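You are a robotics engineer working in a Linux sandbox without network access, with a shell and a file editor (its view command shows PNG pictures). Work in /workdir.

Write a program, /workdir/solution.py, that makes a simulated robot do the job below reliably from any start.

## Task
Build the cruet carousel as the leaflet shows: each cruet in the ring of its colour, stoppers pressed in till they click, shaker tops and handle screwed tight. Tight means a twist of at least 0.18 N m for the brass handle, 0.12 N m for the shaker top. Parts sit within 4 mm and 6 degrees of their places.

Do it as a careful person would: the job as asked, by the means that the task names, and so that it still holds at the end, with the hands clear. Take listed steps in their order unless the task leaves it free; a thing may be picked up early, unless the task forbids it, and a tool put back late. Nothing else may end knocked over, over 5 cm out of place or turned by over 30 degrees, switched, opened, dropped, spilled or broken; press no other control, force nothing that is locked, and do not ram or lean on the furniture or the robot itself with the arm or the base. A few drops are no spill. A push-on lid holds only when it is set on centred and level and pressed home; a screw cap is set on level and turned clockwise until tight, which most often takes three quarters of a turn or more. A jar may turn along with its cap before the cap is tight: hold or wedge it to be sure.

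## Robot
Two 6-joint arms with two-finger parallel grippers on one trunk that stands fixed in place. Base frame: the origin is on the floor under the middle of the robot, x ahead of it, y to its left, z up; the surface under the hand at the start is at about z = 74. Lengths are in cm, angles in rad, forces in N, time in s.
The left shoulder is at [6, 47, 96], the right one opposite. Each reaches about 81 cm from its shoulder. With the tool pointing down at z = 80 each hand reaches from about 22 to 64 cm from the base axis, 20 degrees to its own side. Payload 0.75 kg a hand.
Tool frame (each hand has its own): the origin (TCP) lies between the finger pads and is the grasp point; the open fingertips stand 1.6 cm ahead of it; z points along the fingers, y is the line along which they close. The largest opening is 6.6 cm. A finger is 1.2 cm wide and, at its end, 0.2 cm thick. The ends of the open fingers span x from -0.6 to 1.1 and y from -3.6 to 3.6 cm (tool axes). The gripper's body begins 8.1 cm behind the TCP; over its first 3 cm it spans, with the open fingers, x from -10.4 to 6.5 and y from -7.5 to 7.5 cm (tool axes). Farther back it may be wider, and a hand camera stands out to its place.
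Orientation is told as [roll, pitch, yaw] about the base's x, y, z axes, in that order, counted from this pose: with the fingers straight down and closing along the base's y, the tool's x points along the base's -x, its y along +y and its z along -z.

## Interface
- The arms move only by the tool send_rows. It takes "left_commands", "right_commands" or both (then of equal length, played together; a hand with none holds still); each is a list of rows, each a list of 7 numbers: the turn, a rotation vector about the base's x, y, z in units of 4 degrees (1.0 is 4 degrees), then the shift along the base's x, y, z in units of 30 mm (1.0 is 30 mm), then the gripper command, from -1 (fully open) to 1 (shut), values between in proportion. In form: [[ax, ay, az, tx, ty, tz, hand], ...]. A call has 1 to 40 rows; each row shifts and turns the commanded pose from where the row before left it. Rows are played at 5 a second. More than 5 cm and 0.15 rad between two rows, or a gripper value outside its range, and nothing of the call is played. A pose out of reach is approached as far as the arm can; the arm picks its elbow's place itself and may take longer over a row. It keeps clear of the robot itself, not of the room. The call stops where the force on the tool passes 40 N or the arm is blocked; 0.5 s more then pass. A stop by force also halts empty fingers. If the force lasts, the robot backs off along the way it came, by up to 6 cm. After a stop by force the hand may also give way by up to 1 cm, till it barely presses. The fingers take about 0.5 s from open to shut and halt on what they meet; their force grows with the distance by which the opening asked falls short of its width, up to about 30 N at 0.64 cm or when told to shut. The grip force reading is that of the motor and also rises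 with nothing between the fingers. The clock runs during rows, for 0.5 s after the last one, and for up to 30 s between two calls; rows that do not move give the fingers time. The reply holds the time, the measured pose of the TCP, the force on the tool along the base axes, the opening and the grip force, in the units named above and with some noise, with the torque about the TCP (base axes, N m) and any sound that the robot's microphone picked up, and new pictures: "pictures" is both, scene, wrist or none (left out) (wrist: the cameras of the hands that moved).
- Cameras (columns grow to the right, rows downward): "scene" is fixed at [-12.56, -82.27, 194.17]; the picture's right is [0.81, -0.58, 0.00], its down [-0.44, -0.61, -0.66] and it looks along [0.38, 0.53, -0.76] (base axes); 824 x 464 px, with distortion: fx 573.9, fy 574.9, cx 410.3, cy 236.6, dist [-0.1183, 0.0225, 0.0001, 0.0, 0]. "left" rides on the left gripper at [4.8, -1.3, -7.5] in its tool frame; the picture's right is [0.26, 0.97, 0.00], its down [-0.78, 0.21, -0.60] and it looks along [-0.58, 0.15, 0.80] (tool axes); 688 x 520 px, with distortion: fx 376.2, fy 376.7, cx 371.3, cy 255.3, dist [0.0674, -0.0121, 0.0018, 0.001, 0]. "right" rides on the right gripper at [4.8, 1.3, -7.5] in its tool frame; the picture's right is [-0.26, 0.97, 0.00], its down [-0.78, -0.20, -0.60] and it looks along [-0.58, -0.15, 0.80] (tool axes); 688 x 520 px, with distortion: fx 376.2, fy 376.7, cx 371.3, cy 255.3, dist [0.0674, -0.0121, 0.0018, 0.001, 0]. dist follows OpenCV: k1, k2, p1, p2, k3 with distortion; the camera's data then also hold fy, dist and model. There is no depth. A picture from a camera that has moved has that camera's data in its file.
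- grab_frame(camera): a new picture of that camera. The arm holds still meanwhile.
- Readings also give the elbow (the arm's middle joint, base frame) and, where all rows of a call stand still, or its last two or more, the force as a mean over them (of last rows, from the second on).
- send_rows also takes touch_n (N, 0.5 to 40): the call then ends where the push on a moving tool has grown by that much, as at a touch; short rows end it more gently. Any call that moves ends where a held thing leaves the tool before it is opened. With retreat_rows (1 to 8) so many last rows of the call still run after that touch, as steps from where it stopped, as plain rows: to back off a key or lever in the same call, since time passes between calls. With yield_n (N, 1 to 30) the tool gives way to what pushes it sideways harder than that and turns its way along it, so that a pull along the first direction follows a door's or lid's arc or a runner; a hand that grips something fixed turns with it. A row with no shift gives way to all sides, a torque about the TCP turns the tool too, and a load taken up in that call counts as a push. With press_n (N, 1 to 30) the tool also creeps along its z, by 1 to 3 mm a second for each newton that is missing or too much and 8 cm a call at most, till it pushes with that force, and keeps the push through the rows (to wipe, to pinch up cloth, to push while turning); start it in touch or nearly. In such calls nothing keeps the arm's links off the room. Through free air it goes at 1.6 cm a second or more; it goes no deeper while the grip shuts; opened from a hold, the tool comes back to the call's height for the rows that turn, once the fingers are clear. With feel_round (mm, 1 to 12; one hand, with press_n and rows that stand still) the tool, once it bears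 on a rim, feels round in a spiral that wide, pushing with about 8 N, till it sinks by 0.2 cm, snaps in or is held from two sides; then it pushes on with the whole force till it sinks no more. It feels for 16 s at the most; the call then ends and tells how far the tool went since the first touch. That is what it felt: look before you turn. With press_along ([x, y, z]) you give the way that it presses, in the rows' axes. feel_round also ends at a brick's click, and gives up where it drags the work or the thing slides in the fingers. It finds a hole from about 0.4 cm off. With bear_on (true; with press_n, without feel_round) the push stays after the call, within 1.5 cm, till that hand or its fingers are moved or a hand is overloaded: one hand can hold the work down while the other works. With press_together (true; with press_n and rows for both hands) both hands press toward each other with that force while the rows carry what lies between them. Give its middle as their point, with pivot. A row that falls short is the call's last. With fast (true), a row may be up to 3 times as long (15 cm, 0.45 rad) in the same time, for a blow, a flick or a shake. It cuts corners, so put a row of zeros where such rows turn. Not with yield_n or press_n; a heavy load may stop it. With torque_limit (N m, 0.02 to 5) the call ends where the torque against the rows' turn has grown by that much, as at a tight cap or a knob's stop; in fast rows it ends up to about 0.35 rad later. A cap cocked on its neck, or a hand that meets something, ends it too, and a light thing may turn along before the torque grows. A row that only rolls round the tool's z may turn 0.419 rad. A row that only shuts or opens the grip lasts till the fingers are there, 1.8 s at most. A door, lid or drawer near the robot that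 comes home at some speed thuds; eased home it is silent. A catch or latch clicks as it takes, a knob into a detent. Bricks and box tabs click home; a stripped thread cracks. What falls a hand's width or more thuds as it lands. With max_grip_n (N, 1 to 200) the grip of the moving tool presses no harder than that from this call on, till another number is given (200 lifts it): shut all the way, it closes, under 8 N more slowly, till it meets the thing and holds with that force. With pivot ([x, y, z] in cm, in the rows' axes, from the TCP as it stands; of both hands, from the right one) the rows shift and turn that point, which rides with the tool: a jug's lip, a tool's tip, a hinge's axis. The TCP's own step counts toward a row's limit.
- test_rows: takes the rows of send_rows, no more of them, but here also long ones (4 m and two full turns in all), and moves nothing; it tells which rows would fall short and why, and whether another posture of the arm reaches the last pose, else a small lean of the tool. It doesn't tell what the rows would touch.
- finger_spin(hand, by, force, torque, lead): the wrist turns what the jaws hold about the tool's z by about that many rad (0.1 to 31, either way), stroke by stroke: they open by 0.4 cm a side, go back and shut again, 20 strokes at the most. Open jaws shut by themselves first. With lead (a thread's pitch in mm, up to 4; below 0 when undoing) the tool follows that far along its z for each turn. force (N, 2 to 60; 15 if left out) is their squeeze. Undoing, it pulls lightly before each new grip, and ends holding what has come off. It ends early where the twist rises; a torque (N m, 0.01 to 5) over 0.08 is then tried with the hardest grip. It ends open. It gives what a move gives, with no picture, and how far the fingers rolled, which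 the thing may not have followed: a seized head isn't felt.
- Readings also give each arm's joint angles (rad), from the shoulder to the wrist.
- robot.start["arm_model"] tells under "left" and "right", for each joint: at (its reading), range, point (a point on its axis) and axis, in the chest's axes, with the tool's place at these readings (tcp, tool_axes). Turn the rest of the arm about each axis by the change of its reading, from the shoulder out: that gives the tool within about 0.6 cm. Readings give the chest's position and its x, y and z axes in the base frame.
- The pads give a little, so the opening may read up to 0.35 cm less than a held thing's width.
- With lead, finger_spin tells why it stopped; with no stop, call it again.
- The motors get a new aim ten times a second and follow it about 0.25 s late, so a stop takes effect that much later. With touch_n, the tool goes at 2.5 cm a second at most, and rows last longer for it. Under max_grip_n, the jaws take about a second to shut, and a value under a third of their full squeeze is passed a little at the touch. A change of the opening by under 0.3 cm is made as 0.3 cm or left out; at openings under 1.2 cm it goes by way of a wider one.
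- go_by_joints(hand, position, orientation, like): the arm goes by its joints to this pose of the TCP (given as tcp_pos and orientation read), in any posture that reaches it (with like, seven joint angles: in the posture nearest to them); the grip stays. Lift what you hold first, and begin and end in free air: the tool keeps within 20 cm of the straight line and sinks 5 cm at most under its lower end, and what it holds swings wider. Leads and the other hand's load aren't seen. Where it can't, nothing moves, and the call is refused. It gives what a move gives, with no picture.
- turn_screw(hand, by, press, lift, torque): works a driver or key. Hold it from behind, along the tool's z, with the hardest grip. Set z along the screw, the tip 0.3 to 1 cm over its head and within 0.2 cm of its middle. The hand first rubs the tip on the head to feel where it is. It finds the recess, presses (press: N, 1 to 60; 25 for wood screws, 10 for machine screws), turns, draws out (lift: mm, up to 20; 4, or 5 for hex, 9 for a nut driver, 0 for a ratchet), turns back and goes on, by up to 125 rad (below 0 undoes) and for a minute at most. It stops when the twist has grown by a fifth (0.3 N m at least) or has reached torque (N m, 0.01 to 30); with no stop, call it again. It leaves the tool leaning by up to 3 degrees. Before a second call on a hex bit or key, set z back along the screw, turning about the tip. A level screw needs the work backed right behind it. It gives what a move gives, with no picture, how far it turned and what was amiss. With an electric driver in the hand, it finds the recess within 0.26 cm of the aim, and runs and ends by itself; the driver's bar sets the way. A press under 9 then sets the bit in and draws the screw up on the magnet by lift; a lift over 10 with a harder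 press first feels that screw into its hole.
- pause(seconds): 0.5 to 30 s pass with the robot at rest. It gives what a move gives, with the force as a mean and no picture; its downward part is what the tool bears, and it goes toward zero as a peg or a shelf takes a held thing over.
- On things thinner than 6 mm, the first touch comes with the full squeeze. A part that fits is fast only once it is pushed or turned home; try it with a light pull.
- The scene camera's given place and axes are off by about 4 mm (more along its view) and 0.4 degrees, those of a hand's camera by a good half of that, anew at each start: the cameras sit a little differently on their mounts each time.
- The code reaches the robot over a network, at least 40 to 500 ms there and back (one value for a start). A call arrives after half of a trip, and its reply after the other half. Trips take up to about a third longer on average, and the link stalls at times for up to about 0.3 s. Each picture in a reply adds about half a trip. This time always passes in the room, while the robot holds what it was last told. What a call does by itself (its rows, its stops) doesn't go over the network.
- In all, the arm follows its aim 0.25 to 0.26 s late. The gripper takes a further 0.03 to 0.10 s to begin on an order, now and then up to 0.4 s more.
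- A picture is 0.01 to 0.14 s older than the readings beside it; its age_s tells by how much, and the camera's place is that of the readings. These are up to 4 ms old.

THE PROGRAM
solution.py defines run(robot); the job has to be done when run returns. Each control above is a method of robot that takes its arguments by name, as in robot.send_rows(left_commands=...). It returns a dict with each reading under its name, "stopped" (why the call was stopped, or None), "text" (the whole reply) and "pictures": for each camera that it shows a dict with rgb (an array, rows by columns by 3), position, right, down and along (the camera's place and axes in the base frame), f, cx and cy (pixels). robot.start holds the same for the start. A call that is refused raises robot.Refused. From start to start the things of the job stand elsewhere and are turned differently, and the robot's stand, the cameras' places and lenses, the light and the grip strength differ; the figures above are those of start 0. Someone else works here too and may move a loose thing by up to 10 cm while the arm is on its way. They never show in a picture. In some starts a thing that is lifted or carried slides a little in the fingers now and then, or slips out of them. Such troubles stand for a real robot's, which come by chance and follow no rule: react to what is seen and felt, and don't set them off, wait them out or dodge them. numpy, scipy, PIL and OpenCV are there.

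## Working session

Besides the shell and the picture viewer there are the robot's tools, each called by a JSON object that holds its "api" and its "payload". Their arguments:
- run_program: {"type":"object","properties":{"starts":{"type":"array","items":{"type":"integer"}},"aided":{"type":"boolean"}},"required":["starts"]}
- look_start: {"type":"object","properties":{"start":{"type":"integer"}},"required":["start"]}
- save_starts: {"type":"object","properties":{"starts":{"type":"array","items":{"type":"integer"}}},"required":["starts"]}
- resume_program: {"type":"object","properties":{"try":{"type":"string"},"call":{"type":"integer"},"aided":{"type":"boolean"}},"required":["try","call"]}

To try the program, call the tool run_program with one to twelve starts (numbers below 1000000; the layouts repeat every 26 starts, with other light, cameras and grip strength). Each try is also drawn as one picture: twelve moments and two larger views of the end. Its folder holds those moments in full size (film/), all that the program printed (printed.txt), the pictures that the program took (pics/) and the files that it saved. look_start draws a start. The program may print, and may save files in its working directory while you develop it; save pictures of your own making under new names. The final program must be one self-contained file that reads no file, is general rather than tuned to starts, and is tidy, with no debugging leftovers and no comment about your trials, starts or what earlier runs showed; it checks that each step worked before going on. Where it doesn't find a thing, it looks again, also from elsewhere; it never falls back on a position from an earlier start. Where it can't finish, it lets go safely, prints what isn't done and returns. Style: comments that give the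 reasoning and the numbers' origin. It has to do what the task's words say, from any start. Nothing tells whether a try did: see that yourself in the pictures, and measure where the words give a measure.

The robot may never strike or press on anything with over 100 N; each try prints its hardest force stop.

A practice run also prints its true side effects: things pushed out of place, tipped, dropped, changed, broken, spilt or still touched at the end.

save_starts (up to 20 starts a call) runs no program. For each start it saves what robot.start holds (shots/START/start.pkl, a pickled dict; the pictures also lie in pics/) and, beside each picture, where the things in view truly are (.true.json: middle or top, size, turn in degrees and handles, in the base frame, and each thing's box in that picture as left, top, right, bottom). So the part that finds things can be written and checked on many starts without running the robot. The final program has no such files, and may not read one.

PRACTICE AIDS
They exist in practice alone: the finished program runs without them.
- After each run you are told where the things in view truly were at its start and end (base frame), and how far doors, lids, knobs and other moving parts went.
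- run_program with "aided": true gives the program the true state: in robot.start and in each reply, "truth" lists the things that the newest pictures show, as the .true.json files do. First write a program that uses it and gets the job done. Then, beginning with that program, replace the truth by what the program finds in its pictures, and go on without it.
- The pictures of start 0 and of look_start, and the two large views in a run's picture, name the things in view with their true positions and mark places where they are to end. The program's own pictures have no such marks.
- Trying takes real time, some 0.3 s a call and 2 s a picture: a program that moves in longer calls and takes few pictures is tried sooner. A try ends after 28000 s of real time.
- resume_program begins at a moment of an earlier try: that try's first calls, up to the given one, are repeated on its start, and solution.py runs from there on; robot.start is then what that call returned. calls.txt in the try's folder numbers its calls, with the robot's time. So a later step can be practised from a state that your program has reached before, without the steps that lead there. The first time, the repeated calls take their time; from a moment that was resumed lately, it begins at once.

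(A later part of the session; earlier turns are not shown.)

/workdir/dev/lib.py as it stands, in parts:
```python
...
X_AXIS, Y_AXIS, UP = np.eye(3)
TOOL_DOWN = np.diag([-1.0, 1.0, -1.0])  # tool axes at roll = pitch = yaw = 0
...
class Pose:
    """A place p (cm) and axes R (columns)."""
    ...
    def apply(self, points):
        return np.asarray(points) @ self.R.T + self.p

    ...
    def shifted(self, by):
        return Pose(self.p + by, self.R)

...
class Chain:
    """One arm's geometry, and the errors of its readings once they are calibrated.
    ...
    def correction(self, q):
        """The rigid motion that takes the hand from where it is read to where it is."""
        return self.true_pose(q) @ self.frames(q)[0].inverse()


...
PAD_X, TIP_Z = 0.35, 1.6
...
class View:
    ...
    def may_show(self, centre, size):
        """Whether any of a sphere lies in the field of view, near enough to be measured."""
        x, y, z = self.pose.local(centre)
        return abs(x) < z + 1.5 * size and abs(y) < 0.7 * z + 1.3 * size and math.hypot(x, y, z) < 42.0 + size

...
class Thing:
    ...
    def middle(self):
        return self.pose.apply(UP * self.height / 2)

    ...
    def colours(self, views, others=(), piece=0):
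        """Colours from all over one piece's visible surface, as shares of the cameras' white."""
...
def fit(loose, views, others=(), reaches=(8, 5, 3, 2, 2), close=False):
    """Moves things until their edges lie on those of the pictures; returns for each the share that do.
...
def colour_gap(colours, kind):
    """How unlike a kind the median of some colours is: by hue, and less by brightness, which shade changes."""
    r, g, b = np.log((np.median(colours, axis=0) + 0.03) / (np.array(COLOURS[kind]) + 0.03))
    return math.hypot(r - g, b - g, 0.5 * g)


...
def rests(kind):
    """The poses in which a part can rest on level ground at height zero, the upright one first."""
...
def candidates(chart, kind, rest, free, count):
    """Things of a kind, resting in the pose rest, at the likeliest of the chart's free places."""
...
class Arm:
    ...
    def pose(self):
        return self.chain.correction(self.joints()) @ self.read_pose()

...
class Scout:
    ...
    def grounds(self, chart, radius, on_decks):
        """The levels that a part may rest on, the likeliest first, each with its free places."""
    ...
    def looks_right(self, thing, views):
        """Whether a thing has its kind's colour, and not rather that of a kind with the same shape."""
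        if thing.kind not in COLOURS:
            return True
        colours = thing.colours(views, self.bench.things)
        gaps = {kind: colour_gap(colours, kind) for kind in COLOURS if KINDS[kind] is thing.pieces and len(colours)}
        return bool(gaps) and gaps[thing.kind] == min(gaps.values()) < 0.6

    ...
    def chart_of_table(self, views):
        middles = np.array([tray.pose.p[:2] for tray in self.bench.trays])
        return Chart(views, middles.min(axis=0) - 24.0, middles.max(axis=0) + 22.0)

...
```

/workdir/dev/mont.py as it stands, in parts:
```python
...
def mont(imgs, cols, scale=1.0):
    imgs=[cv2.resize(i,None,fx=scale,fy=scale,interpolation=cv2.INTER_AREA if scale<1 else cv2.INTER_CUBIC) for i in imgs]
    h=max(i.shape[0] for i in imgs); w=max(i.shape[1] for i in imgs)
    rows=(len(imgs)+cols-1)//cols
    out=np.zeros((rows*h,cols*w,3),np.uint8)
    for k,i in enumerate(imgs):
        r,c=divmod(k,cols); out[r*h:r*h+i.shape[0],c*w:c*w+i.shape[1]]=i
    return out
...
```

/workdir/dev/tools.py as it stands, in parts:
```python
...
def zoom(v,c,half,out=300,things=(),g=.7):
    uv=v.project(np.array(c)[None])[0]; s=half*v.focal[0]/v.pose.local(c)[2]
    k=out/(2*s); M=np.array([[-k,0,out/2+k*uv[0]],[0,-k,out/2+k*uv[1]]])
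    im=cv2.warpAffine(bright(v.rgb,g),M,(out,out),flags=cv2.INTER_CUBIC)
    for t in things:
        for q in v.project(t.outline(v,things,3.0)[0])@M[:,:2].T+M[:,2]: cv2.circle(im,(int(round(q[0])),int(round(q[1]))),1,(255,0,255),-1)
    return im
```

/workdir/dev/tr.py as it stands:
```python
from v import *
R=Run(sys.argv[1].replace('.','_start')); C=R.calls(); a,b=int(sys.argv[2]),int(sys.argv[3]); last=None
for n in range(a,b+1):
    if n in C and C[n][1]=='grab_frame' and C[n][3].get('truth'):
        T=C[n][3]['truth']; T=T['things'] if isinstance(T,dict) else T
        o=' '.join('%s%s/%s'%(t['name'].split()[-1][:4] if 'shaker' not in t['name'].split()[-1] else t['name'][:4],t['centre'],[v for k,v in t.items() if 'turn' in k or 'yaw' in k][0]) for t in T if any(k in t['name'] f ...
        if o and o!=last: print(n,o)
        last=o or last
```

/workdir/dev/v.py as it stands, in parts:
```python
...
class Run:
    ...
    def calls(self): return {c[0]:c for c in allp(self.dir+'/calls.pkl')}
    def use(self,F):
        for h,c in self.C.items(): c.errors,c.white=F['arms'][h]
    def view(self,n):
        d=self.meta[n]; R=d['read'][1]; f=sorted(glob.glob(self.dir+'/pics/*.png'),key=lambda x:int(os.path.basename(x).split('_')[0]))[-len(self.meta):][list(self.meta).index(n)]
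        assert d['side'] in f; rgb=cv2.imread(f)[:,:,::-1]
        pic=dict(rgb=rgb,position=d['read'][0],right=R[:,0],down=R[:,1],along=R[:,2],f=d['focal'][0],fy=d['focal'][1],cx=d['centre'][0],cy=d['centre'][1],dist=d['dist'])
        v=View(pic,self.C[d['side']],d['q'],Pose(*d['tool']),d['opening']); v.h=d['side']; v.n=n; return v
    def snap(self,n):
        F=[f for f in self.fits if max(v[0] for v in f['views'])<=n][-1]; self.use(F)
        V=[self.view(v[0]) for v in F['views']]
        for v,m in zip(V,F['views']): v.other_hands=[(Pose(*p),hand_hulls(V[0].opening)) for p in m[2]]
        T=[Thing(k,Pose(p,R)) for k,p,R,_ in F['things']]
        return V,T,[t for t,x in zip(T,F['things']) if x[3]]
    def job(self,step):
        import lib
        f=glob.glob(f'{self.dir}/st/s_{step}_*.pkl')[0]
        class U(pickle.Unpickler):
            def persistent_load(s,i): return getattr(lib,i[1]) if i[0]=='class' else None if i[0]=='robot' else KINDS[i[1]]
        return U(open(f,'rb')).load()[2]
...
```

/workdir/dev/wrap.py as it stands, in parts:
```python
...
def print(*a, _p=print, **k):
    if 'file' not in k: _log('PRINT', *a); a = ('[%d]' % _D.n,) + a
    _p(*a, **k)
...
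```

View /workdir/runs/027_start20/film.png

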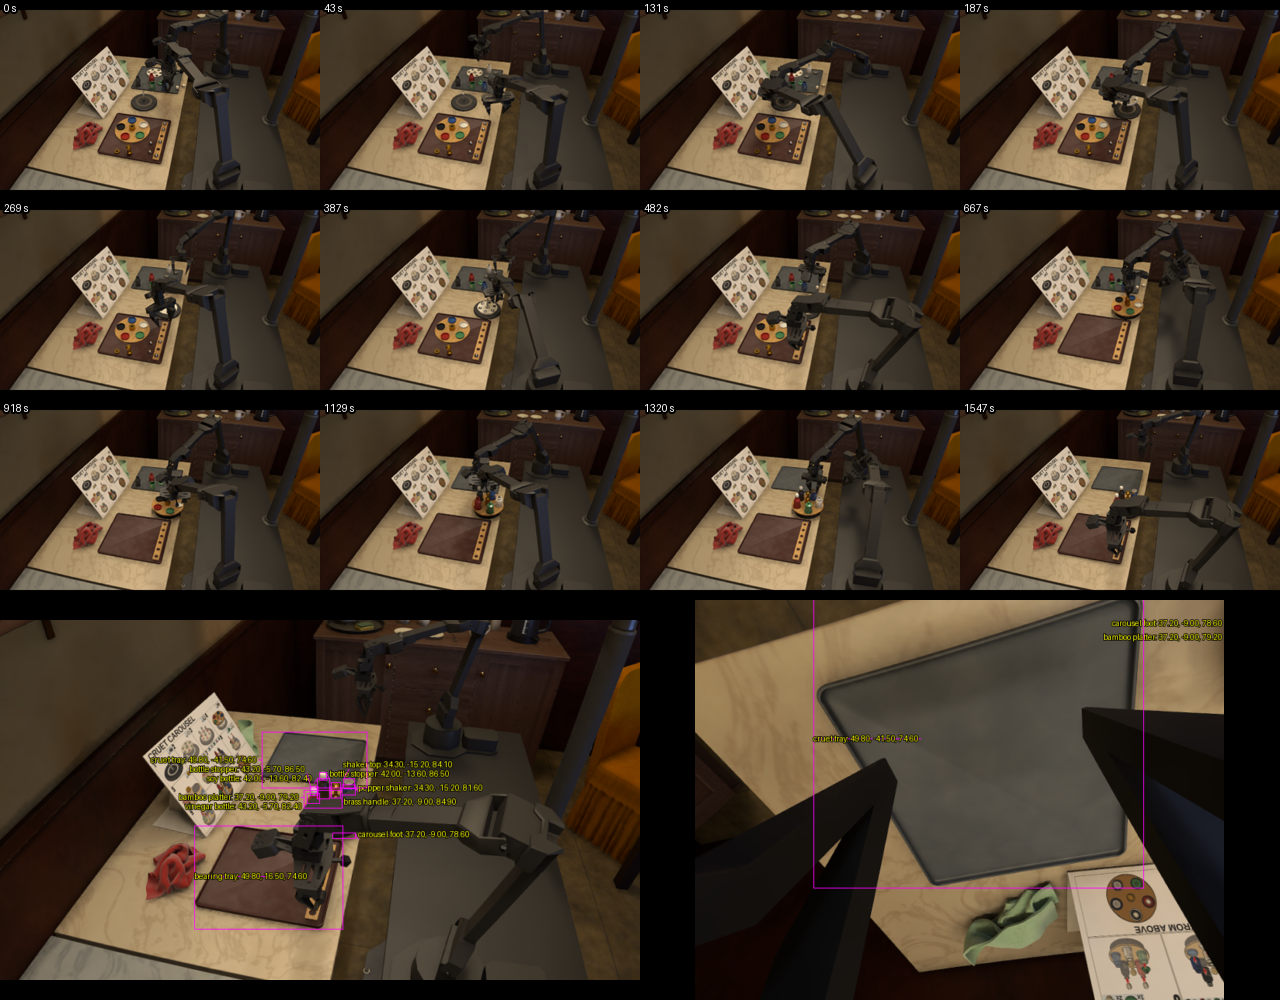

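```bash
cd /workdir/dev; cat > tops.py <<'E'
from v import *
import re
for name in sys.argv[1:]:
  for d in sorted(glob.glob(f'/workdir/runs/{name}*')):
    R=Run(os.path.basename(d)); C=R.calls(); L=open(d+'/log.txt').read().splitlines()
    def truth(n,step):
        while n in C:
            if C[n][1]=='grab_frame' and C[n][3].get('truth'):
                T={t['name']:t for t in C[n][3]['truth']}
                if 'salt shaker' in T and 'pepper shaker' in T: return T
            n+=step
    kind=None; hand=0; out=[]
    for l in L:
        m=re.search(r'>screw (\w+)\[(.*?)\]',l)
        if m: kind=m.group(1); first=None; out=[]
        if kind!='top': continue
        n=int(l.split()[0]) if l.split() and l.split()[0].isdigit() else 0
        if '.shut' in l: first=n; tw=[]
        m=re.search(r'\.bear (\w) .* f (\d+) w (\S+) tw (\S+)',l)
        if m: side={'L':'left','R':'right'}[m.group(1)]; tw.append(round(100*float(m.group(4))))
        if '.turn' in l:
            a,b=truth(first,-1),truth(n,1)
            ys=np.unwrap([C[k][3][side+'_joint angles'][6] for k in range(first,n+1)]); 
            y0,y1=C[first][3][side+'_orientation'][2],C[n][3][side+'_orientation'][2]; dy=(y0-y1)%(2*math.pi)
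            if not b: continue
            p=C[first][3][side+'_tcp_pos']; k=min(('salt shaker','pepper shaker'),key=lambda k:np.hypot(a[k]['centre'][0]-p[0],a[k]['centre'][1]-p[1]))
            sl=(a[k]['yaw']-b[k]['yaw']+180)%360-180; pl=(a['bamboo platter']['yaw']-b['bamboo platter']['yaw']+180)%360-180
            out.append((math.degrees(dy),sl,pl))
            if 'loose False' in l: print(d[14:],k[:4],' '.join('(hand %.0f shaker %.0f platter %.0f)'%o for o in out),'net %.0f'%sum(o[0]-o[1] for o in out),tw); kind=None
E
python tops.py 027_
```

```text
027_start11 pepp (hand 298 shaker 8 platter 4) (hand 297 shaker 65 platter 6) (hand 39 shaker 35 platter 6) net 526 [6, 11, 16, 22, 26, 24, 31, 25, 24, 25]
027_start19 salt (hand 298 shaker 6 platter 2) (hand 248 shaker 32 platter 6) net 507 [10, 14, 20, 20, 24, 26, 24, 23, 23, 18, 18]
027_start2 pepp (hand 297 shaker 1 platter -1) (hand 268 shaker 42 platter 6) net 522 [3, 8, 21, 18, 23, 19, 27, 30, 28, 26, 30]
027_start2 salt (hand 297 shaker 0 platter 0) (hand 263 shaker 37 platter 2) net 524 [9, 9, 29, 25, 29, 21, 31, 34, 29, 34]
027_start20 pepp (hand 297 shaker 3 platter 0) (hand 270 shaker 29 platter 6) net 536 [14, 10, 24, 20, 18, 22, 26, 22, 14, 18, 21, 30]
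027_start20 salt (hand 298 shaker -1 platter -3) (hand 239 shaker 112 platter 0) net 426 [19, 23, 26, 33, 30, 28, 31, 34, 30]
027_start3 pepp (hand 297 shaker 4 platter 2) (hand 252 shaker 32 platter 4) net 513 [9, 11, 12, 16, 19, 24, 29, 24, 27, 26, 24, 19]
027_start3 salt (hand 297 shaker 8 platter 2) (hand 263 shaker 30 platter 3) net 522 [6, 9, 20, 27, 30, 29, 26, 29, 23, 28]
027_start6 pepp (hand 298 shaker 1 platter 0) (hand 239 shaker 52 platter 7) net 484 [17, 21, 18, 23, 25, 21, 25, 25, 26]
027_start6 salt (hand 297 shaker 0 platter -4) (hand 264 shaker 24 platter -1) net 537 [9, 2, 21, 19, 25, 25, 24, 22, 22, 23]
```

```bash
cd /workdir/dev; ./lg 027.20 756 825 | grep -v "fit " | cut -c1-130; python tr.py 027.20 750 825 salt platter;  python v.py 4.5 027.20:785,797
```

```text
 757 1403.3 .push R miss [-1.6 1.7 -0.6] F [ 1.2 -0.6 1.9] z 78.90
 758 1404.7 .push R miss [-2.8 -0.4 -0.2] F [-1. 0.6 2.8] z 76.90
 759 1405.8 .push R miss [ 0.2 0.8 -0.5] F [-5.1 0.2 2.1] z 76.40
 760 1407.3 .shut w 3.24 grip 31.5
 761 1408.4 >insert R seat[30.44 -7.94 83.24] .
 762 1412.5 .watch L[33.45 11.51 97.75]/0.55
 764 1419.9 .approach R miss [ 0.4 1.6 -0.8] F [1. 1.6 3. ] z 87.41
 766 1419.9 .look True hold [0.42 0.05 1.71] tilt 1.5 w 3.24
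 767 1423.5 .approach R miss [-1. -0.6 -0.4] F [1.6 1. 2.1] z 86.75
 768 1425.4 .approach R miss [-0.7 0.4 -0.6] F [ 0.3 -0.8 2.1] z 86.75
 769 1426.4 .push R miss [-0.1 -0.3 0.7] F [0.8 1. 3.3] z 85.90
 770 1427.6 .push R miss [0.7 0.7 2.8] F [1.2 2.3 6.6] z 85.32
 775 1431.0 .measure top True off [-0.2 -0.2 5.4] tilt 1.8
 775 1431.0 == STEP 32 fasten the top cpu 114 MB 306 min 49.7
 775 1431.0 >screw top[30.47 -7.93 83.75]
 775 1431.0 >screw_stroke top[30.47 -7.93 83.75]
 775 1431.0 <screw_stroke stroke(3.20 r top -5.20 [30.42 -7.95 85.65]/0.00) 
 775 1431.0 >screw_stroke top[30.47 -7.93 83.75]
 775 1431.0 <screw_stroke stroke(3.20 r top -5.20 [30.42 -7.95 85.65]/0.00) 
 775 1431.0 >hover_over R top[30.47 -7.93 83.75] [75] 4.32
 777 1443.0 .watch L[11.78 -1.25 98.09]/0.54
 781 1453.9 .measure top True off [0.6 0.3 6. ] tilt 2.6
 781 1453.9 <hover_over [0.07 0.04 0.22] 
 782 1456.1 .push R miss [1.7 0.1 1.6] F [ 3.5 5. -0.1] z 86.37
 783 1457.6 .push R miss [0.3 1. 1.2] F [0.8 1.4 2.4] z 85.87
 784 1458.6 .shut w 3.30 grip 32.0
 786 1472.4 .bear R miss [ 0.4 -2.6 -2.2] F [ 1.1 2.6 14.7] n 38 f 10 w 3.28 tw 0.047
 786 1472.4 .turn turned 5.18 stiff 0.00 push 18 loose True
 789 1476.1 >screw_stroke top[30.54 -7.89 83.97]/3deg
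 789 1476.1 <screw_stroke stroke(3.20 r top -5.20 [30.5 -7.91 85.87]/0.00) 
 789 1476.1 >hover_over R top[30.54 -7.89 83.97]/3deg [75] 4.32
 789 1476.1 .watch L[11.76 -1.36 97.93]/0.54
 793 1487.2 .measure top True off [0.2 0. 4.4] tilt 2.2
 793 1487.2 <hover_over [-0.14 -0.52 -0.31] 
 794 1489.4 .push R miss [-1. 0.1 -1.5] F [ 4.6 7.5 -0.8] z 88.05
 795 1491.2 .push R miss [-1.4 -1. 2.4] F [1. 1.8 2.5] z 86.05
 796 1492.7 .push R miss [ 0.7 -1.6 -1.9] F [-3. -3. 1.5] z 85.55
 797 1494.2 .shut w 3.28 grip 32.0
 798 1502.1 .bear R miss [-1. 0.6 -2.9] F [-0.6 -0.2 12.8] n 27 f 10 w 3.22 tw 0.190
 799 1503.8 .bear R miss [-0.7 0.5 -3. ] F [-1.5 0.8 20.7] n 1 f 18 w 3.22 tw 0.234
 800 1505.5 .bear R miss [-0.7 0.4 -3. ] F [-3.3 -0.2 19.6] n 1 f 18 w 3.22 tw 0.265
 801 1507.1 .bear R miss [-0.7 1.5 -3. ] F [ 0.1 4.1 21.3] n 1 f 18 w 3.22 tw 0.331
 802 1508.8 .bear R miss [-1.1 1.4 -2.9] F [ 0.4 3.3 21.1] n 1 f 18 w 3.22 tw 0.302
 803 1510.4 .bear R miss [-0.9 1.7 -2.7] F [-0.9 2.2 19.3] n 1 f 18 w 3.22 tw 0.282
 804 1512.1 .bear R miss [-0.8 1.8 -2.7] F [ 1. 5.1 20.9] n 1 f 18 w 3.22 tw 0.309
 805 1513.8 .bear R miss [-0.4 1.8 -2.7] F [ 2.6 6.1 21.2] n 1 f 18 w 3.22 tw 0.344
 806 1515.4 .bear R miss [-0.4 1.9 -2.7] F [-0.1 2.3 21.9] n 1 f 18 w 3.22 tw 0.297
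 806 1515.4 .turn turned 9.38 stiff 0.56 push 18 loose False
 809 1519.2 == STEP 33 check cpu 117 MB 306 min 53.7
 820 1537.5 .measure handle True off [ 0.4 -0.1 0.6] tilt 0.5
 820 1537.5 .measure lid True off [-0.5 0.2 -0.9] tilt 0.6
 820 1537.5 .measure top True off [ 0.2 -0.5 -1.7] tilt 1.2
 820 1537.5 .measure top True off [ 0.1 -0.1 0.4] tilt 3.0
 825 1547.2 PRINT The carousel is built.
 825 1547.2 == END cpu 119 MB 306 min 54.4
750 plat[37.2, -9.0, 79.2]/-136.0 salt[30.4, -7.8, 81.6]/48.0
774 plat[37.2, -8.9, 79.2]/-136.0 salt[30.5, -7.7, 81.6]/49.0
792 plat[37.2, -9.0, 79.2]/-133.0 salt[30.4, -8.2, 81.6]/50.0
816 plat[37.2, -9.0, 79.2]/-133.0 salt[30.5, -8.1, 81.6]/-62.0
```

View /workdir/v/a.png

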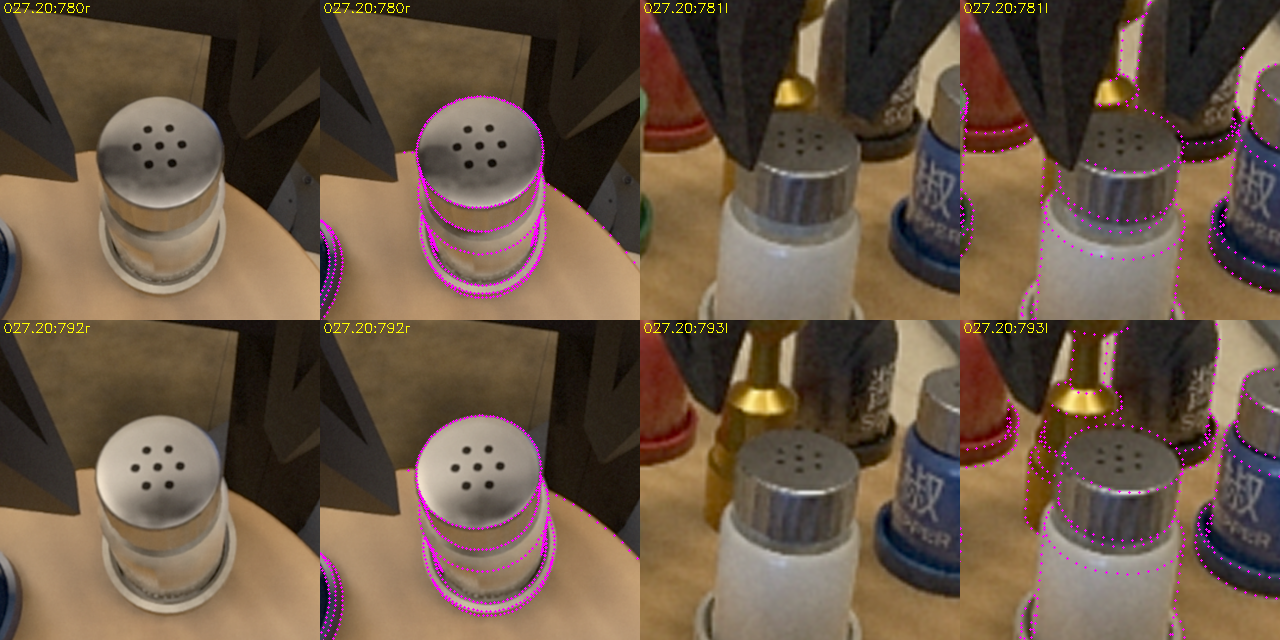

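```bash
cd /workdir/dev; cat > tops2.py <<'E'
from v import *
import re
for name in sys.argv[1:]:
  for d in sorted(glob.glob(f'/workdir/runs/{name}*')):
    R=Run(os.path.basename(d)); C=R.calls(); L=open(d+'/log.txt').read().splitlines()
    if not R.fits: continue
    R.use(R.fits[-1]); kind=None
    def z(n,side):
        r=C[n][3]; q=np.array(r[side+'_joint angles'])[Chain.JOINTS]
        P=R.C[side].correction(q)@Pose(r[side+'_tcp_pos'],Rotation.from_euler('xyz',r[side+'_orientation']).as_matrix()@TOOL_DOWN)
        return P.apply(UP*TIP_Z)[2]-83.26
    for l in L:
        m=re.search(r'>screw (\w+)\[(.*?)\]',l)
        if m: kind=m.group(1); 
        if kind!='top': continue
        n=int(l.split()[0]) if l.split() and l.split()[0].isdigit() else 0
        m=re.search(r'measure top True off \[(.*?)\]',l)
        if m: meas=m.group(1).split()[2]
        if '.shut' in l: first=n; zs=[]
        m=re.search(r'\.bear (\w) .* f (\d+) w (\S+) tw (\S+)',l)
        if m: side={'L':'left','R':'right'}[m.group(1)]; zs.append('%.1f(%d)'%(10*z(n,side),100*float(m.group(4))))
        if '.turn' in l:
            print(d[14:],n,'meas',meas,'grip tip %.1f'%(10*z(first,side)),' '.join(zs))
            if 'loose False' in l: kind=None
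E
python tops2.py 027_
```

```text
027_start11 832 meas 7.1 grip tip 10.9 6.4(0)
027_start11 850 meas 4. grip tip 4.7 1.6(9) 0.9(8) 1.2(13) 1.2(13) 0.6(7) 0.6(10) 0.2(18) 0.1(10)
027_start11 872 meas 2. grip tip 3.8 -0.9(6) -0.8(11) -0.7(16) -0.6(22) -0.7(25) -0.7(24) -0.6(31) -0.7(25) -0.6(23) -0.7(25)
027_start11 930 meas 6.7 grip tip 8.9 0.2(7)
027_start11 954 meas 4.6 grip tip 5.8 1.9(8) 0.3(4) 0.6(9) 0.5(16) 0.6(18) 0.2(20) 0.2(19) 0.1(18) 0.1(20) 0.0(25) -0.1(26) 0.1(25)
027_start19 931 meas 6.3 grip tip 8.5 2.6(7)
027_start19 953 meas 4.7 grip tip 5.7 0.9(9) 0.7(14) 0.7(19) 0.7(19) 0.5(24) 0.5(26) 0.8(24) 0.5(23) 0.5(23) 0.5(17) 0.4(18)
027_start19 996 meas 5.3 grip tip 9.8 3.3(2)
027_start2 723 meas 7. grip tip 7.4 1.6(8)
027_start2 745 meas 2.8 grip tip 5.7 1.9(2) 1.1(8) 1.1(21) 1.0(17) 0.8(23) 0.7(19) 0.7(26) 0.8(29) 0.7(27) 0.7(25) 0.7(30)
027_start2 790 meas 6.1 grip tip 8.4 1.3(3)
027_start2 811 meas 4.6 grip tip 5.6 1.1(9) 0.8(8) 0.5(29) 0.4(25) 0.4(28) 0.4(20) 0.5(31) 0.5(34) 0.4(29) 0.4(34)
027_start20 717 meas 6.8 grip tip 8.6 2.6(4)
027_start20 740 meas 4.1 grip tip 7.0 4.1(14) 3.5(9) 3.0(23) 2.9(20) 2.7(18) 2.6(22) 2.5(26) 2.5(21) 2.3(14) 1.9(18) 1.7(21) 1.6(30)
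027_start20 786 meas 6. grip tip 10.5 5.3(4)
027_start20 806 meas 4.4 grip tip 5.0 0.1(19) -0.1(23) -0.1(26) -0.1(33) -0.0(30) 0.1(28) 0.1(30) 0.0(34) 0.0(29)
027_start3 755 meas 6.9 grip tip 9.3 4.2(4)
027_start3 779 meas 4. grip tip 5.8 0.6(8) -0.6(11) -0.5(12) -0.4(16) -0.5(19) -0.8(23) -0.6(29) -0.6(23) -0.5(27) -0.6(25) -0.9(24) -0.9(19)
027_start3 883 meas 5.7 grip tip 8.4 2.9(5)
027_start3 904 meas 3.9 grip tip 5.4 1.0(6) -0.0(8) -0.5(20) -0.6(26) -0.5(30) -0.5(28) -0.5(25) -0.5(28) -0.5(23) -0.7(27)
027_start6 730 meas 7.1 grip tip 10.2 5.1(-3)
027_start6 750 meas 2.2 grip tip 4.1 1.1(17) 1.0(21) 1.0(18) 0.8(23) 0.8(25) 0.9(20) 0.8(25) 1.0(25) 0.9(25)
027_start6 796 meas 6.2 grip tip 9.6 4.7(5)
027_start6 817 meas 5. grip tip 8.4 4.9(9) 3.9(2) 1.4(20) 1.2(18) 1.2(24) 1.2(25) 1.2(24) 1.2(21) 1.2(21) 1.1(23)
```

```bash
cd /workdir/dev; ./lg 027.12 704 830 | grep -v "fit " | cut -c1-130; python tr.py 027.12 690 830 soy vinegar; cat ../src/f_find.py
```

```text
 704 1314.0 .measure handle True off [-0.5 0.1 -0.5] tilt 0.6
 704 1314.0 .measure pepper True off [-0.4 -1.2 -1.2] tilt 2.6
 704 1314.0 .measure salt True off [ 0.6 0.5 -1.8] tilt 0.5
 704 1314.0 .measure chilli True off [ 0.1 -0. 0.1] tilt 0.6
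 704 1314.0 .measure soy True off [-0.2 0.5 4. ] tilt 1.3
 704 1314.0 >miss soy[30.64 -3.29 79.06]
 704 1314.0 .measure vinegar False off [-0.6 1.5 0.3] tilt 1.4
 704 1314.0 >miss vinegar[ 33.59 -10.6 78.64]
 704 1314.0 .measure vinegar False off [-0.6 1.5 0.8] tilt 1.5
 704 1314.0 .measure soy True off [-0.2 0.5 3.4] tilt 1.3
 704 1314.0 == STEP 27 mount a soy cpu 93 MB 286 min 47.6
 712 1326.2 >spot v vinegar 1
 712 1326.2 <spot [] cpu 4
 744 1387.2 >spot v vinegar 1
 744 1387.2 <spot [] cpu 18
 744 1387.2 >mount soy[30.63 -3.28 79. ] seat[30.65 -3.31 78.58] plan(2.39 r 0.00)
 744 1387.2 >pick soy[30.63 -3.28 79. ] plan(2.39 r 0.00)
 747 1411.4 .push R miss [ 4.2 -1.6 -1.1] F [2.6 6.1 0.2] z 87.00
 748 1413.9 .push R miss [-1. 3.2 2.5] F [1.4 1.2 2.5] z 83.50
 749 1415.4 .push R miss [ 0.1 -3.6 -3. ] F [2.2 3.8 1.4] z 83.00
 750 1417.0 .shut w 3.88 grip 33.0
 751 1418.1 >insert R seat[30.65 -3.31 78.58] .
 753 1425.3 .watch L[26.18 15.62 92.87]/0.54
 755 1431.2 .approach R miss [-1.3 0.4 1.5] F [1.1 1.3 2.8] z 83.95
 757 1431.2 .look True hold [0.1 0.03 3.87] tilt 1.0 w 3.88
 758 1434.4 .approach R miss [-2. 0.8 -0.8] F [ 0.3 -0.3 1.7] z 83.67
 759 1436.3 .approach R miss [ 0.2 0.6 -0. ] F [-0.7 0.5 1.1] z 83.67
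 760 1437.5 .push R miss [-0.6 0.2 -0.2] F [2.2 0.9 2.4] z 82.82
 761 1438.5 .push R miss [-0.1 1.5 2.9] F [-0.6 0.8 6.3] z 82.30
 766 1442.4 .measure soy True off [-0.4 -0.6 0.9] tilt 0.4
 766 1442.4 == STEP 28 mount a vinegar cpu 118 MB 286 min 51.9
 775 1457.7 >spot v vinegar 1
 775 1457.7 <spot [] cpu 4
 807 1519.3 >spot v vinegar 1
 807 1519.3 <spot [] cpu 19
 807 1519.3 PRINT Looking again, since a vinegar can't be found.
 807 1519.3 == STEP 29 check cpu 142 MB 286 min 54.9
 817 1550.8 .measure handle True off [ 0.1 -0.5 -0.6] tilt 0.7
 817 1550.8 .measure pepper True off [-0.1 -1.5 -1.4] tilt 2.3
 817 1550.8 .measure salt True off [ 0.8 0.3 -1.8] tilt 0.4
 817 1550.8 .measure chilli True off [-0.2 -0.1 0. ] tilt 0.6
 817 1550.8 .measure soy True off [-0.7 0.2 3.4] tilt 1.4
 817 1550.8 >miss soy[30.59 -3.46 78.97]
 817 1550.8 .measure vinegar False off [-0.5 1.4 -0.1] tilt 1.3
 817 1550.8 .measure soy True off [-0.3 -0.1 3.3] tilt 0.9
 817 1550.8 == STEP 30 mount a soy cpu 143 MB 286 min 55.6
 827 1575.7 >spot v vinegar 1
 827 1575.7 <spot [] cpu 4
690 bott[30.4, -3.2, 82.4]/8.0 bott[33.5, -10.5, 82.4]/130.0
692 bott[30.4, -3.2, 82.4]/7.0 bott[48.9, -30.5, 82.5]/100.0
700 bott[30.4, -3.2, 82.4]/7.0 bott[53.3, -27.0, 76.5]/130.0
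756 bott[30.4, -3.1, 83.9]/7.0 bott[53.3, -27.0, 76.5]/130.0
765 bott[30.5, -3.4, 82.4]/7.0 bott[53.3, -27.0, 76.5]/130.0


def calibrate(views, chains, tracks, things=(), rounds=12):
    """Finds both arms' reading errors from the feature tracks and, once found, the parts' edges.

    The features tie the views together; the parts, which stand at known heights, fix the rest.
    Returns the share of the features that fit.
    """
    prior, each = np.tile(Chain.SPREAD, len(chains)) ** -2.0, len(Chain.SPREAD)
    for k in range(rounds):
        H, g, follow, share = feature_equations(views, chains, tracks, 1.5 if things else max(1.5, 40 * 0.6 ** k))
        H, g = H + np.diag(prior), g + prior * np.concatenate([chain.errors for chain in chains])
        solutions = []
        for thing in things:
            rows = [np.zeros((0, len(g) + 4))]
            for view in views:
                J, offset, weight, points = edge_equations(thing, view, things, max(2.0, 6.0 - 1.5 * k))
                by_error = np.zeros((len(J), len(g)))
                first = each * chains.index(view.chain)
                by_camera = -np.c_[J[:, :3], np.cross(points - view.pose.p, J[:, :3])]
                by_error[:, first:first + each] = by_camera @ view.by_errors()
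                # Neighbouring edge points err alike: a part counts for some 40 of them in a view.
                weight = weight * 40.0 / (40.0 + weight.sum()) / 0.5 ** 2
                rows.append(np.c_[J[:, [0, 1, 5]], by_error, -offset] * np.sqrt(weight)[:, None])
            A = np.concatenate(rows)
            N = A.T @ A
            solved = np.linalg.solve(N[:3, :3] + np.diag([1.0, 1.0, 100.0]), N[:3, 3:])
            N = N[3:, 3:] - N[3:, :3] @ solved
            H, g = H + N[:-1, :-1], g + N[:-1, -1]
            solutions.append(solved)
        step = -np.linalg.solve(H, g)
        follow(step)
        for thing, solved in zip(things, solutions):
            x, y, spin = -solved @ np.r_[step, 1.0]
            thing.pose = thing.pose.moved(np.array([x, y, 0, 0, 0, spin]))
        for i, chain in enumerate(chains):
            chain.errors += step[each * i:each * i + each]
        for view in views:
            view.update()
    return share


class Chart:
    """A patch of the table as the views show it from above, level by level."""

    def __init__(self, views, low, high, cell=0.1):
        self.views, self.cell = views, cell
        self.xs, self.ys = (np.arange(a, b, cell) for a, b in zip(low, high))
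        self.fields = {}

    def points(self, z, stride=1):
        x, y = np.meshgrid(self.xs[::stride], self.ys[::stride], indexing="ij")
        return np.stack([x, y, np.full(x.shape, z)], axis=-1)

    def from_above(self, view, z):
        """A view redrawn on the level z: (slices of the chart, colours, weights); None if it shows none of it."""
        coarse = self.points(z, 8)
        pixels = view.project(coarse).astype(np.float32)
        rise = view.pose.p - coarse
        far = np.linalg.norm(rise, axis=-1)
        # Far and slanting parts of a view are too coarse to count.
        weight = view.clear_at(pixels) * np.clip(2.5 * (rise[..., 2] / far - 0.35), 0, 1) * np.clip((50 - far) / 20, 0, 1)
        i, j = np.nonzero(weight)
        if len(i) < 4 or i.min() == i.max() or j.min() == j.max():
            return None
        part = np.s_[i.min():i.max() + 1, j.min():j.max() + 1]
        size = (8 * (j.max() - j.min()), 8 * (i.max() - i.min()))
        fine = [cv2.warpAffine(a[part].astype(np.float32), np.diag([8.0, 8.0, 1.0])[:2], size) for a in (pixels, weight)]
        return (np.s_[8 * i.min():8 * i.max(), 8 * j.min():8 * j.max()],
                cv2.remap(view.smooth, fine[0], None, cv2.INTER_LINEAR).astype(np.float32), fine[1] * view.clear_at(fine[0]))

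    def field(self, z):
        """The mean direction of edges on a level: cosine and sine of twice their normal's angle, by their strength.

        Edges that truly lie on the level agree between the views; all others average out.
        """
        z = round(z, 1)
        if z not in self.fields:
            total = np.zeros((3, len(self.xs), len(self.ys)), np.float32)
            for view in self.views:
                drawn = self.from_above(view, z)
                if drawn:
                    part, colours, weight = drawn
                    root = np.sqrt(colours + 15.0)  # as in edge_strength
                    gx, gy = (cv2.Sobel(root, cv2.CV_32F, *order) for order in ((0, 1), (1, 0)))
                    xx, yy, xy = (np.einsum("ijk,ijk->ij", a, b) for a, b in ((gx, gx), (gy, gy), (gx, gy)))
                    total[:, part[0], part[1]] += weight * np.array([xx - yy, 2 * xy, xx + yy + 1.5]) / (xx + yy + 1.5)
            self.fields[z] = (total[:2] / (total[2] + 0.15)).astype(np.float16)
        return self.fields[z]

    def match(self, points, tangents):
        """How well edges through these points, with x and y counted from each place of the chart, show (up to 1)."""
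        n = int(np.abs(points[:, :2]).max() / self.cell) + 3
        cells = np.round(points[:, :2] / self.cell).astype(int) + n
        twice = 2 * np.arctan2(tangents[:, 0], -tangents[:, 1])
        score = np.zeros((len(self.xs), len(self.ys)), np.float32)
        for z in np.unique(points[:, 2].round(1)):
            own = points[:, 2].round(1) == z
            for field, part in zip(self.field(z), (np.cos, np.sin)):
                kernel = np.zeros((2 * n + 1, 2 * n + 1), np.float32)
                np.add.at(kernel, tuple(cells[own].T), part(twice[own]) / len(points))
                score += cv2.filter2D(field.astype(np.float32), -1, cv2.GaussianBlur(kernel, (0, 0), 0.7),
                                      borderType=cv2.BORDER_CONSTANT)
        return score

    def glints(self, z):
        """How far small white spots on a level stand out from their surroundings, as a share of white."""
        total = np.zeros((2, len(self.xs), len(self.ys)), np.float32)
        disc = cv2.getStructuringElement(cv2.MORPH_ELLIPSE, (int(1.1 / self.cell),) * 2)
        for view in self.views:
            drawn = self.from_above(view, z)
            if drawn:
                part, colours, weight = drawn
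                spots = cv2.morphologyEx((colours / view.chain.white).min(axis=2).astype(np.float32), cv2.MORPH_TOPHAT, disc)
                total[:, part[0], part[1]] += weight * np.array([spots, np.ones_like(spots)])
        return total[0] / (total[1] + 0.15)

    def peaks(self, score, count):
        """The cells of the highest scores that lie at least 1.2 cm apart."""
        cells, score, n = [], score.copy(), int(1.2 / self.cell)
        for _ in range(count):
            i, j = np.unravel_index(score.argmax(), score.shape)
            cells.append((i, j))
            score[max(i - n, 0):i + n + 1, max(j - n, 0):j + n + 1] = -1
        return cells


# The circles (radius, height) by which each kind is first spotted from above.
MARKS = {
    "foot": [(5.32, 1.55), (3.89, 1.55), (8.5, 1.0)],
    "cage": [(6.1, 1.0), (0.65, 1.87)],
    "platter": [(9.8, 0.95), (1.69, 3.22)],
    "collar": [(1.4, 0.8), (0.5, 0.8)],
    "handle": [(0.78, 6.33), (1.27, 5.81)],
    "pepper": [(1.4, 6.0), (1.03, 6.0)],
    "salt": [(1.4, 6.0), (1.03, 6.0)],
    "chilli": [(2.0, 4.8), (1.64, 4.8)],
    "vinegar": [(1.08, 7.62), (0.65, 7.62)],
    "soy": [(1.08, 7.62), (0.65, 7.62)],
    "lid": [(2.0, 0.98)],
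    "stopper": [(0.8, 2.58), (1.1, 2.0)],
    "top": [(1.66, 1.56)],
}


def rests(kind):
    """The poses in which a part can rest on level ground at height zero, the upright one first."""
    shape = KINDS[kind][0][0]
    poses = [Pose(np.zeros(3))]
    if kind not in ("foot", "cage", "platter", "ball"):
        section = np.r_[shape.section, shape.section * [-1, 1]]
        corners = section[ConvexHull(section).vertices]
        centre = np.array([0.0, shape.surface()[0][:, 2].mean()])
        for a, b in zip(corners, np.roll(corners, -1, axis=0)):
            nr, nz = unit((b - a)[::-1] * [1.0, -1.0])
            length = np.linalg.norm(b - a)
            if nr > 0.1 and length > 1.0 and 0.15 < (centre - a) @ (b - a) / length ** 2 < 0.85:
                poses.append(Pose(UP * (a @ [nr, nz]), turn([0.0, math.atan2(nr, -nz), 0.0])))
        if kind not in ("collar", "lid"):  # the collar is the same either way up; the lid can't stand on its knob
            poses.append(Pose(UP * shape.height, turn([0.0, math.pi, 0.0])))
    return poses


def resting(kind, rest, place, yaw):
    """The pose of a part that rests as in rest, turned by yaw, with its middle over a place on the ground."""
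    return Pose(place, turn(UP * yaw)) @ rest.shifted(-Thing(kind, rest).middle() * [1, 1, 0])


def matches(chart, thing):
    """For each yaw that matters, how well a thing at its height would show at each place of the chart."""
    rest = thing.pose
    if thing.kind == "ball":
        yield 0.0, chart.glints(rest.p[2] + 1.5)
    elif thing.upright():
        ring = np.array([heading(a) for a in np.arange(400) * math.pi / 200])
        marks = [(r * ring + UP * (rest.p[2] + z), np.cross(UP, ring)) for r, z in MARKS[thing.kind]]
        yield 0.0, chart.match(*(np.concatenate(part) for part in zip(*marks)))
    else:
        # Its edges as seen from above, as far as they run level, each put on the nearest half centimetre.
        eye = rest.local(thing.middle() + [0.1, 0.1, 60.0])
        points, tangents = thing.pieces[0][0].edges(eye, 0.05)
        points, tangents = rest.apply(points), tangents @ rest.R.T
        keep = (np.abs(tangents[:, 2]) < 0.6) & ~thing.blocks(points, rest.apply(eye))
        points, tangents = points[keep] - thing.middle() * [1, 1, 0], tangents[keep]
        points[:, 2] = np.round(points[:, 2] * 2) / 2
        for yaw in np.arange(1 if thing.inverted() else 24) * math.pi / 12:
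            yield yaw, chart.match(points @ turn(UP * yaw).T, tangents @ turn(UP * yaw).T)


def candidates(chart, kind, rest, free, count):
    """Things of a kind, resting in the pose rest, at the likeliest of the chart's free places."""
    thing = Thing(kind, rest)
    score, best_yaw = np.full(free.shape, -1.0), np.zeros(free.shape)
    for yaw, trial in matches(chart, thing):
        better = free & (trial > score)
        score[better], best_yaw[better] = trial[better], yaw
    things = []
    for i, j in chart.peaks(score, count):
        if score[i, j] > 0.15:
            things.append(Thing(kind, resting(kind, rest, [chart.xs[i], chart.ys[j], 0.0], best_yaw[i, j])))
            if len(thing.pieces) > 1:
                find_spin(things[-1], chart.views)
    return things


def find_spin(thing, views, others=()):
    """Turns the cage or the platter about its axis until its pockets or rings lie on those of the pictures.

    It turns by half their pitch at the most, so each piece keeps its number.
    """
    pitch = 2 * math.pi / (len(thing.pieces) - 1)
    shape, offset = thing.pieces[1]
    spins = np.arange(-0.5, 0.5, 0.01) * pitch
    phi = np.arange(20) * math.pi / 10
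    out = np.c_[np.cos(phi), np.sin(phi), 0 * phi]
    centres = np.array([[turn(UP * spin) @ piece[1] for piece in thing.pieces[1:]] for spin in spins])
    total, count = np.zeros(len(spins)), np.zeros(len(spins))
    for view in views:
        if view.may_show(thing.middle(), thing.size):
            # Inside a pocket or ring the colour is another than just outside.
            inner, outer = (view.project(thing.pose.apply(centres[:, :, None] + out * (shape.radius + d)
                                                          + UP * (shape.height + 1.0) / 2)) for d in (-0.45, 0.45))
            flat = inner.reshape(len(spins), -1, 2).astype(np.float32)
            clear = view.clear_at(flat) * view.clear_at(outer.reshape(flat.shape).astype(np.float32))
            change = np.linalg.norm(np.sqrt(view.sample(inner) + 15) - np.sqrt(view.sample(outer) + 15), axis=-1)
            total += (np.minimum(change, 3.0).reshape(clear.shape) * clear).sum(axis=1)
            count += clear.sum(axis=1)
    thing.pose = Pose(thing.pose.p, thing.pose.R @ turn(UP * spins[np.argmax(total / (count + 10))]))


class Plate:
    """A flat rectangle with round corners that lies roughly square to the robot: a tray or the ball strip."""

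    def __init__(self, pose, half, corner):
        self.pose, self.half, self.corner = pose, np.array(half), corner

    def border(self, spacing, inset=0.0):
        """Points and tangents along its straight edges."""
        points, tangents = [], []
        for axis, sign in ((0, 1), (0, -1), (1, 1), (1, -1)):
            length = self.half[1 - axis] - max(self.corner, inset)
            for t in np.linspace(-length, length, int(2 * length / spacing) + 2):
                points.append(np.eye(3)[axis] * sign * (self.half[axis] - inset) + np.eye(3)[1 - axis] * t)
                tangents.append(np.eye(3)[1 - axis])
        return self.pose.apply(points), np.array(tangents) @ self.pose.R.T

    def outside(self, points):
        """How far points lie outside it, seen from above; below zero within."""
        beyond = np.abs((points[..., :2] - self.pose.p[:2]) @ self.pose.R[:2, :2]) - self.half
        return np.linalg.norm(np.maximum(beyond, 0), axis=-1) + np.minimum(beyond.max(axis=-1), 0)


def find_plate(chart, half, corner, z, allowed):
    """The best match for a plate with its top at z and its middle at an allowed place: (score, plate)."""
    best = (-1.0, None)
    for yaw in np.radians(np.arange(-15.0, 15.1)):
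        plate = Plate(Pose(UP * z, turn(UP * yaw)), half, corner)
        score = np.where(allowed, chart.match(*plate.border(chart.cell)), -1)
        (i, j), = chart.peaks(score, 1)
        plate.pose.p[:2] = chart.xs[i], chart.ys[j]
        best = max(best, (score[i, j], plate), key=lambda b: b[0])
    return best
```

```bash
cd /workdir/dev; ./lg 027.9 748 800 | grep -v "fit " | cut -c1-130; python tr.py 027.9 744 800 vinegar lid tray; cat w9.py
```

```text
 748 1512.4 .measure handle True off [-0.1 -0.1 -0.1] tilt 0.1
 748 1512.4 .measure salt True off [ 0.5 0. -0.8] tilt 0.2
 748 1512.4 .measure pepper True off [ 0.4 0.4 -0.3] tilt 0.2
 748 1512.4 .measure chilli True off [-0.1 -0.1 0.7] tilt 0.3
 748 1512.4 .measure soy True off [-0.3 -0.2 -0.1] tilt 0.5
 748 1512.4 .measure vinegar False off [-0.6 -0.8 -0.2] tilt 0.7
 748 1512.4 >miss vinegar[41.18 -8.46 78.61]
 748 1512.4 .measure vinegar False off [-0.4 -0.5 -0.1] tilt 0.3
 748 1512.4 == STEP 25 mount a vinegar cpu 84 MB 283 min 48.8
 756 1527.1 >spot v vinegar 1
 756 1527.1 <spot [] cpu 4
 788 1595.6 >spot v vinegar 1
 788 1595.6 <spot [vinegar[ 48.54 -36.07 76.5 ]/90deg] cpu 5
 788 1595.6 >set_up vinegar[ 48.54 -36.07 76.5 ]/90deg
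 788 1595.6 PRINT Looking again, since there is no clear grip for the vinegar.
 788 1595.6 == STEP 26 check cpu 97 MB 283 min 51.4
 798 1619.7 .measure handle True off [-0.1 -0.2 -0.1] tilt 0.1
 798 1619.7 .measure salt True off [ 0.6 0. -0.8] tilt 0.1
 798 1619.7 .measure pepper True off [ 0.5 0.3 -0.4] tilt 0.3
 798 1619.7 .measure chilli True off [ 0. -0.1 0.8] tilt 0.3
 798 1619.7 .measure soy True off [-0.1 -0.2 -0.4] tilt 0.3
 798 1619.7 == STEP 27 mount a vinegar cpu 99 MB 283 min 52.0
 798 1619.7 >set_up vinegar[ 48.54 -36.07 76.5 ]/90deg
 798 1619.7 PRINT Looking again, since there is no clear grip for the vinegar.
 798 1619.7 == STEP 28 check cpu 102 MB 283 min 52.1
744 bott[52.6, -37.1, 76.5]/-108.0 lid[53.5, -33.4, 75.9]/161.0
# replays the platter's check on recorded views
from v import *
from w2 import steps_of
import bisect,re,lib
for name in sys.argv[1:]:
    R=Run(name.replace('.','_start')); S=steps_of(R); L=open(R.dir+'/log.txt').read()
    n=int(re.search(r'(\d+) +[\d.]+ PRINT Looking again, since the platter does not',L)[1])
    k=S[bisect.bisect_left([a for a,b in S],n)-1][1]; V,T,_=R.snap(n); J=R.job(k); C=J.carousel; C.covered={}
    t,=J.unmounted('platter'); seat,=C.open_seats('platter'); t.pose=Pose(seat.place(),t.pose.R); t0=time.process_time()
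    ok=C.takes(V,t,seat); print(name,n,len(V),ok,'%.1fs'%(time.process_time()-t0),'%.2f'%C.match(V,0),C.measure(V,t,seat),t.pose.p-seat.place(),len(J.bench.things))
    # as after a slip: the review that followed
    J=R.job(k+1); C=J.carousel; C.covered={}; ns=[m for m in R.meta if m>n][:3]; V=[R.view(m) for m in ns]; J.scout.views_around=lambda *a:V
    J.review(); print('   review',ns,[t.kind for t in C.seats],C.rings,J.steps_left()[0][0],len(J.bench.things),np.round(C.ring_gaps(V,C.rings),1).diagonal())
```

```bash
cd /workdir/dev; cat w2.py | head -12; cat > x1.py <<'E'
from v import *
import lib
R=Run('027_start12'); J=R.job(28); R.use([f for f in R.fits if max(v[0] for v in f['views'])<=807][-1])
print([(t.kind,np.round(t.pose.p,1)) for t in J.bench.things])
V=[R.view(n) for n in R.meta if 766<n<=807]; print(len(V))
chart=J.scout.chart_of_table(V)
true=np.array([53.3,-27.0,76.5])
for rest in rests('vinegar')[1:2]:
  for level,free in J.scout.grounds(chart,2.0,True)[:1]:
    i,j=np.searchsorted(chart.xs,53.3),np.searchsorted(chart.ys,-27); print('free',free[i,j])
    for t in candidates(chart,'vinegar',rest.shifted(UP*level),free,4):
        s=fit([([t],(0.2,0.2,0,0,0,0.2))],V,J.bench.things,(4,2,2))[t]; print(np.round(t.middle(),1),np.round(t.pose.R[:,2],2),'%.2f'%s,J.scout.looks_right(t,V), colour_gap(t.colours(V,J.bench.things),'vinegar'))
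near=sorted([v for v in V if v.may_show(true,0)],key=lambda v:np.linalg.norm(v.pose.p-true))[:4]
ims=[zoom(v,true,8,320,J.bench.things) for v in near]
V,T,L=R.snap(704)
soy=[t for t in J.bench.things if t.kind=='soy'][0]
F=[f for f in R.fits if max(v[0] for v in f['views'])<=704][-1]
ims+=[zoom(v,soy.middle(),6,320,T) for v in V]
cv2.imwrite('/workdir/v/a.png',mont(ims,4))
E
python x1.py
```

```text
# replays Carousel.see on the recorded looks of each step, and tests presence of every kind at every seat
from v import *
import bisect
def steps_of(R): return sorted((int(os.path.basename(f).split('_')[2]),int(os.path.basename(f).split('_')[1])) for f in glob.glob(R.dir+'/st/s_*.pkl'))
if __name__=='__main__':
  for name in sys.argv[1:]:
    R=Run(name.replace('.','_start')); S=steps_of(R); out=[]; t0=time.process_time(); cnt=0
    for F in R.fits:
        n=max(v[0] for v in F['views']); k=S[bisect.bisect_left([a for a,b in S],n)-1][1]
        if len(F['views'])!=2 or k<3: continue
        V,T,L=R.snap(n); J=R.job(k); C=J.carousel
        held=[t for t in L[:1] if t.kind!='foot']; J.bench.things=[t for t in T if t.away(C.foot.pose.p)>10]+C.parts()+[t for t in held if not any(p.kind==t.kind and p.away(t.pose.p)<1 for p in C.parts())]
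[('foot', array([37.3, -5. , 74. ])), ('chilli', array([ 41.8, -10.1,  78.6])), ('salt', array([43.5, -2.3, 78.6])), ('pepper', array([36.7,  1.8, 78.6])), ('handle', array([37.3, -5. , 81.7])), ('top', array([ 42.1, -40.5,  74.5])), ('top', array([ 35.8, -39.3,  74.5])), ('collar', array([37.3, -5. , 80.9])), ('stopper', array([ 34.4, -34.1,  74.5])), ('stopper', array([ 41.3, -27.7,  74.5])), ('platter', array([37.3, -5. , 77.6])), ('soy', array([30.7, -3.5, 78.6]))]
19
free True
[ 53.6 -27.4  76.5] [ 0.71  0.7  -0.  ] 0.27 True 0.1555999240412316
[36.1 31.2 76.5] [ 0.01 -1.   -0.  ] 0.30 False 1.021021087955147
[36.  30.  76.5] [ 0. -1. -0.] 0.22 False 1.058130296285634
[36.  28.6 76.5] [ 0.01 -1.   -0.  ] 0.19 False 1.060604325740369
```

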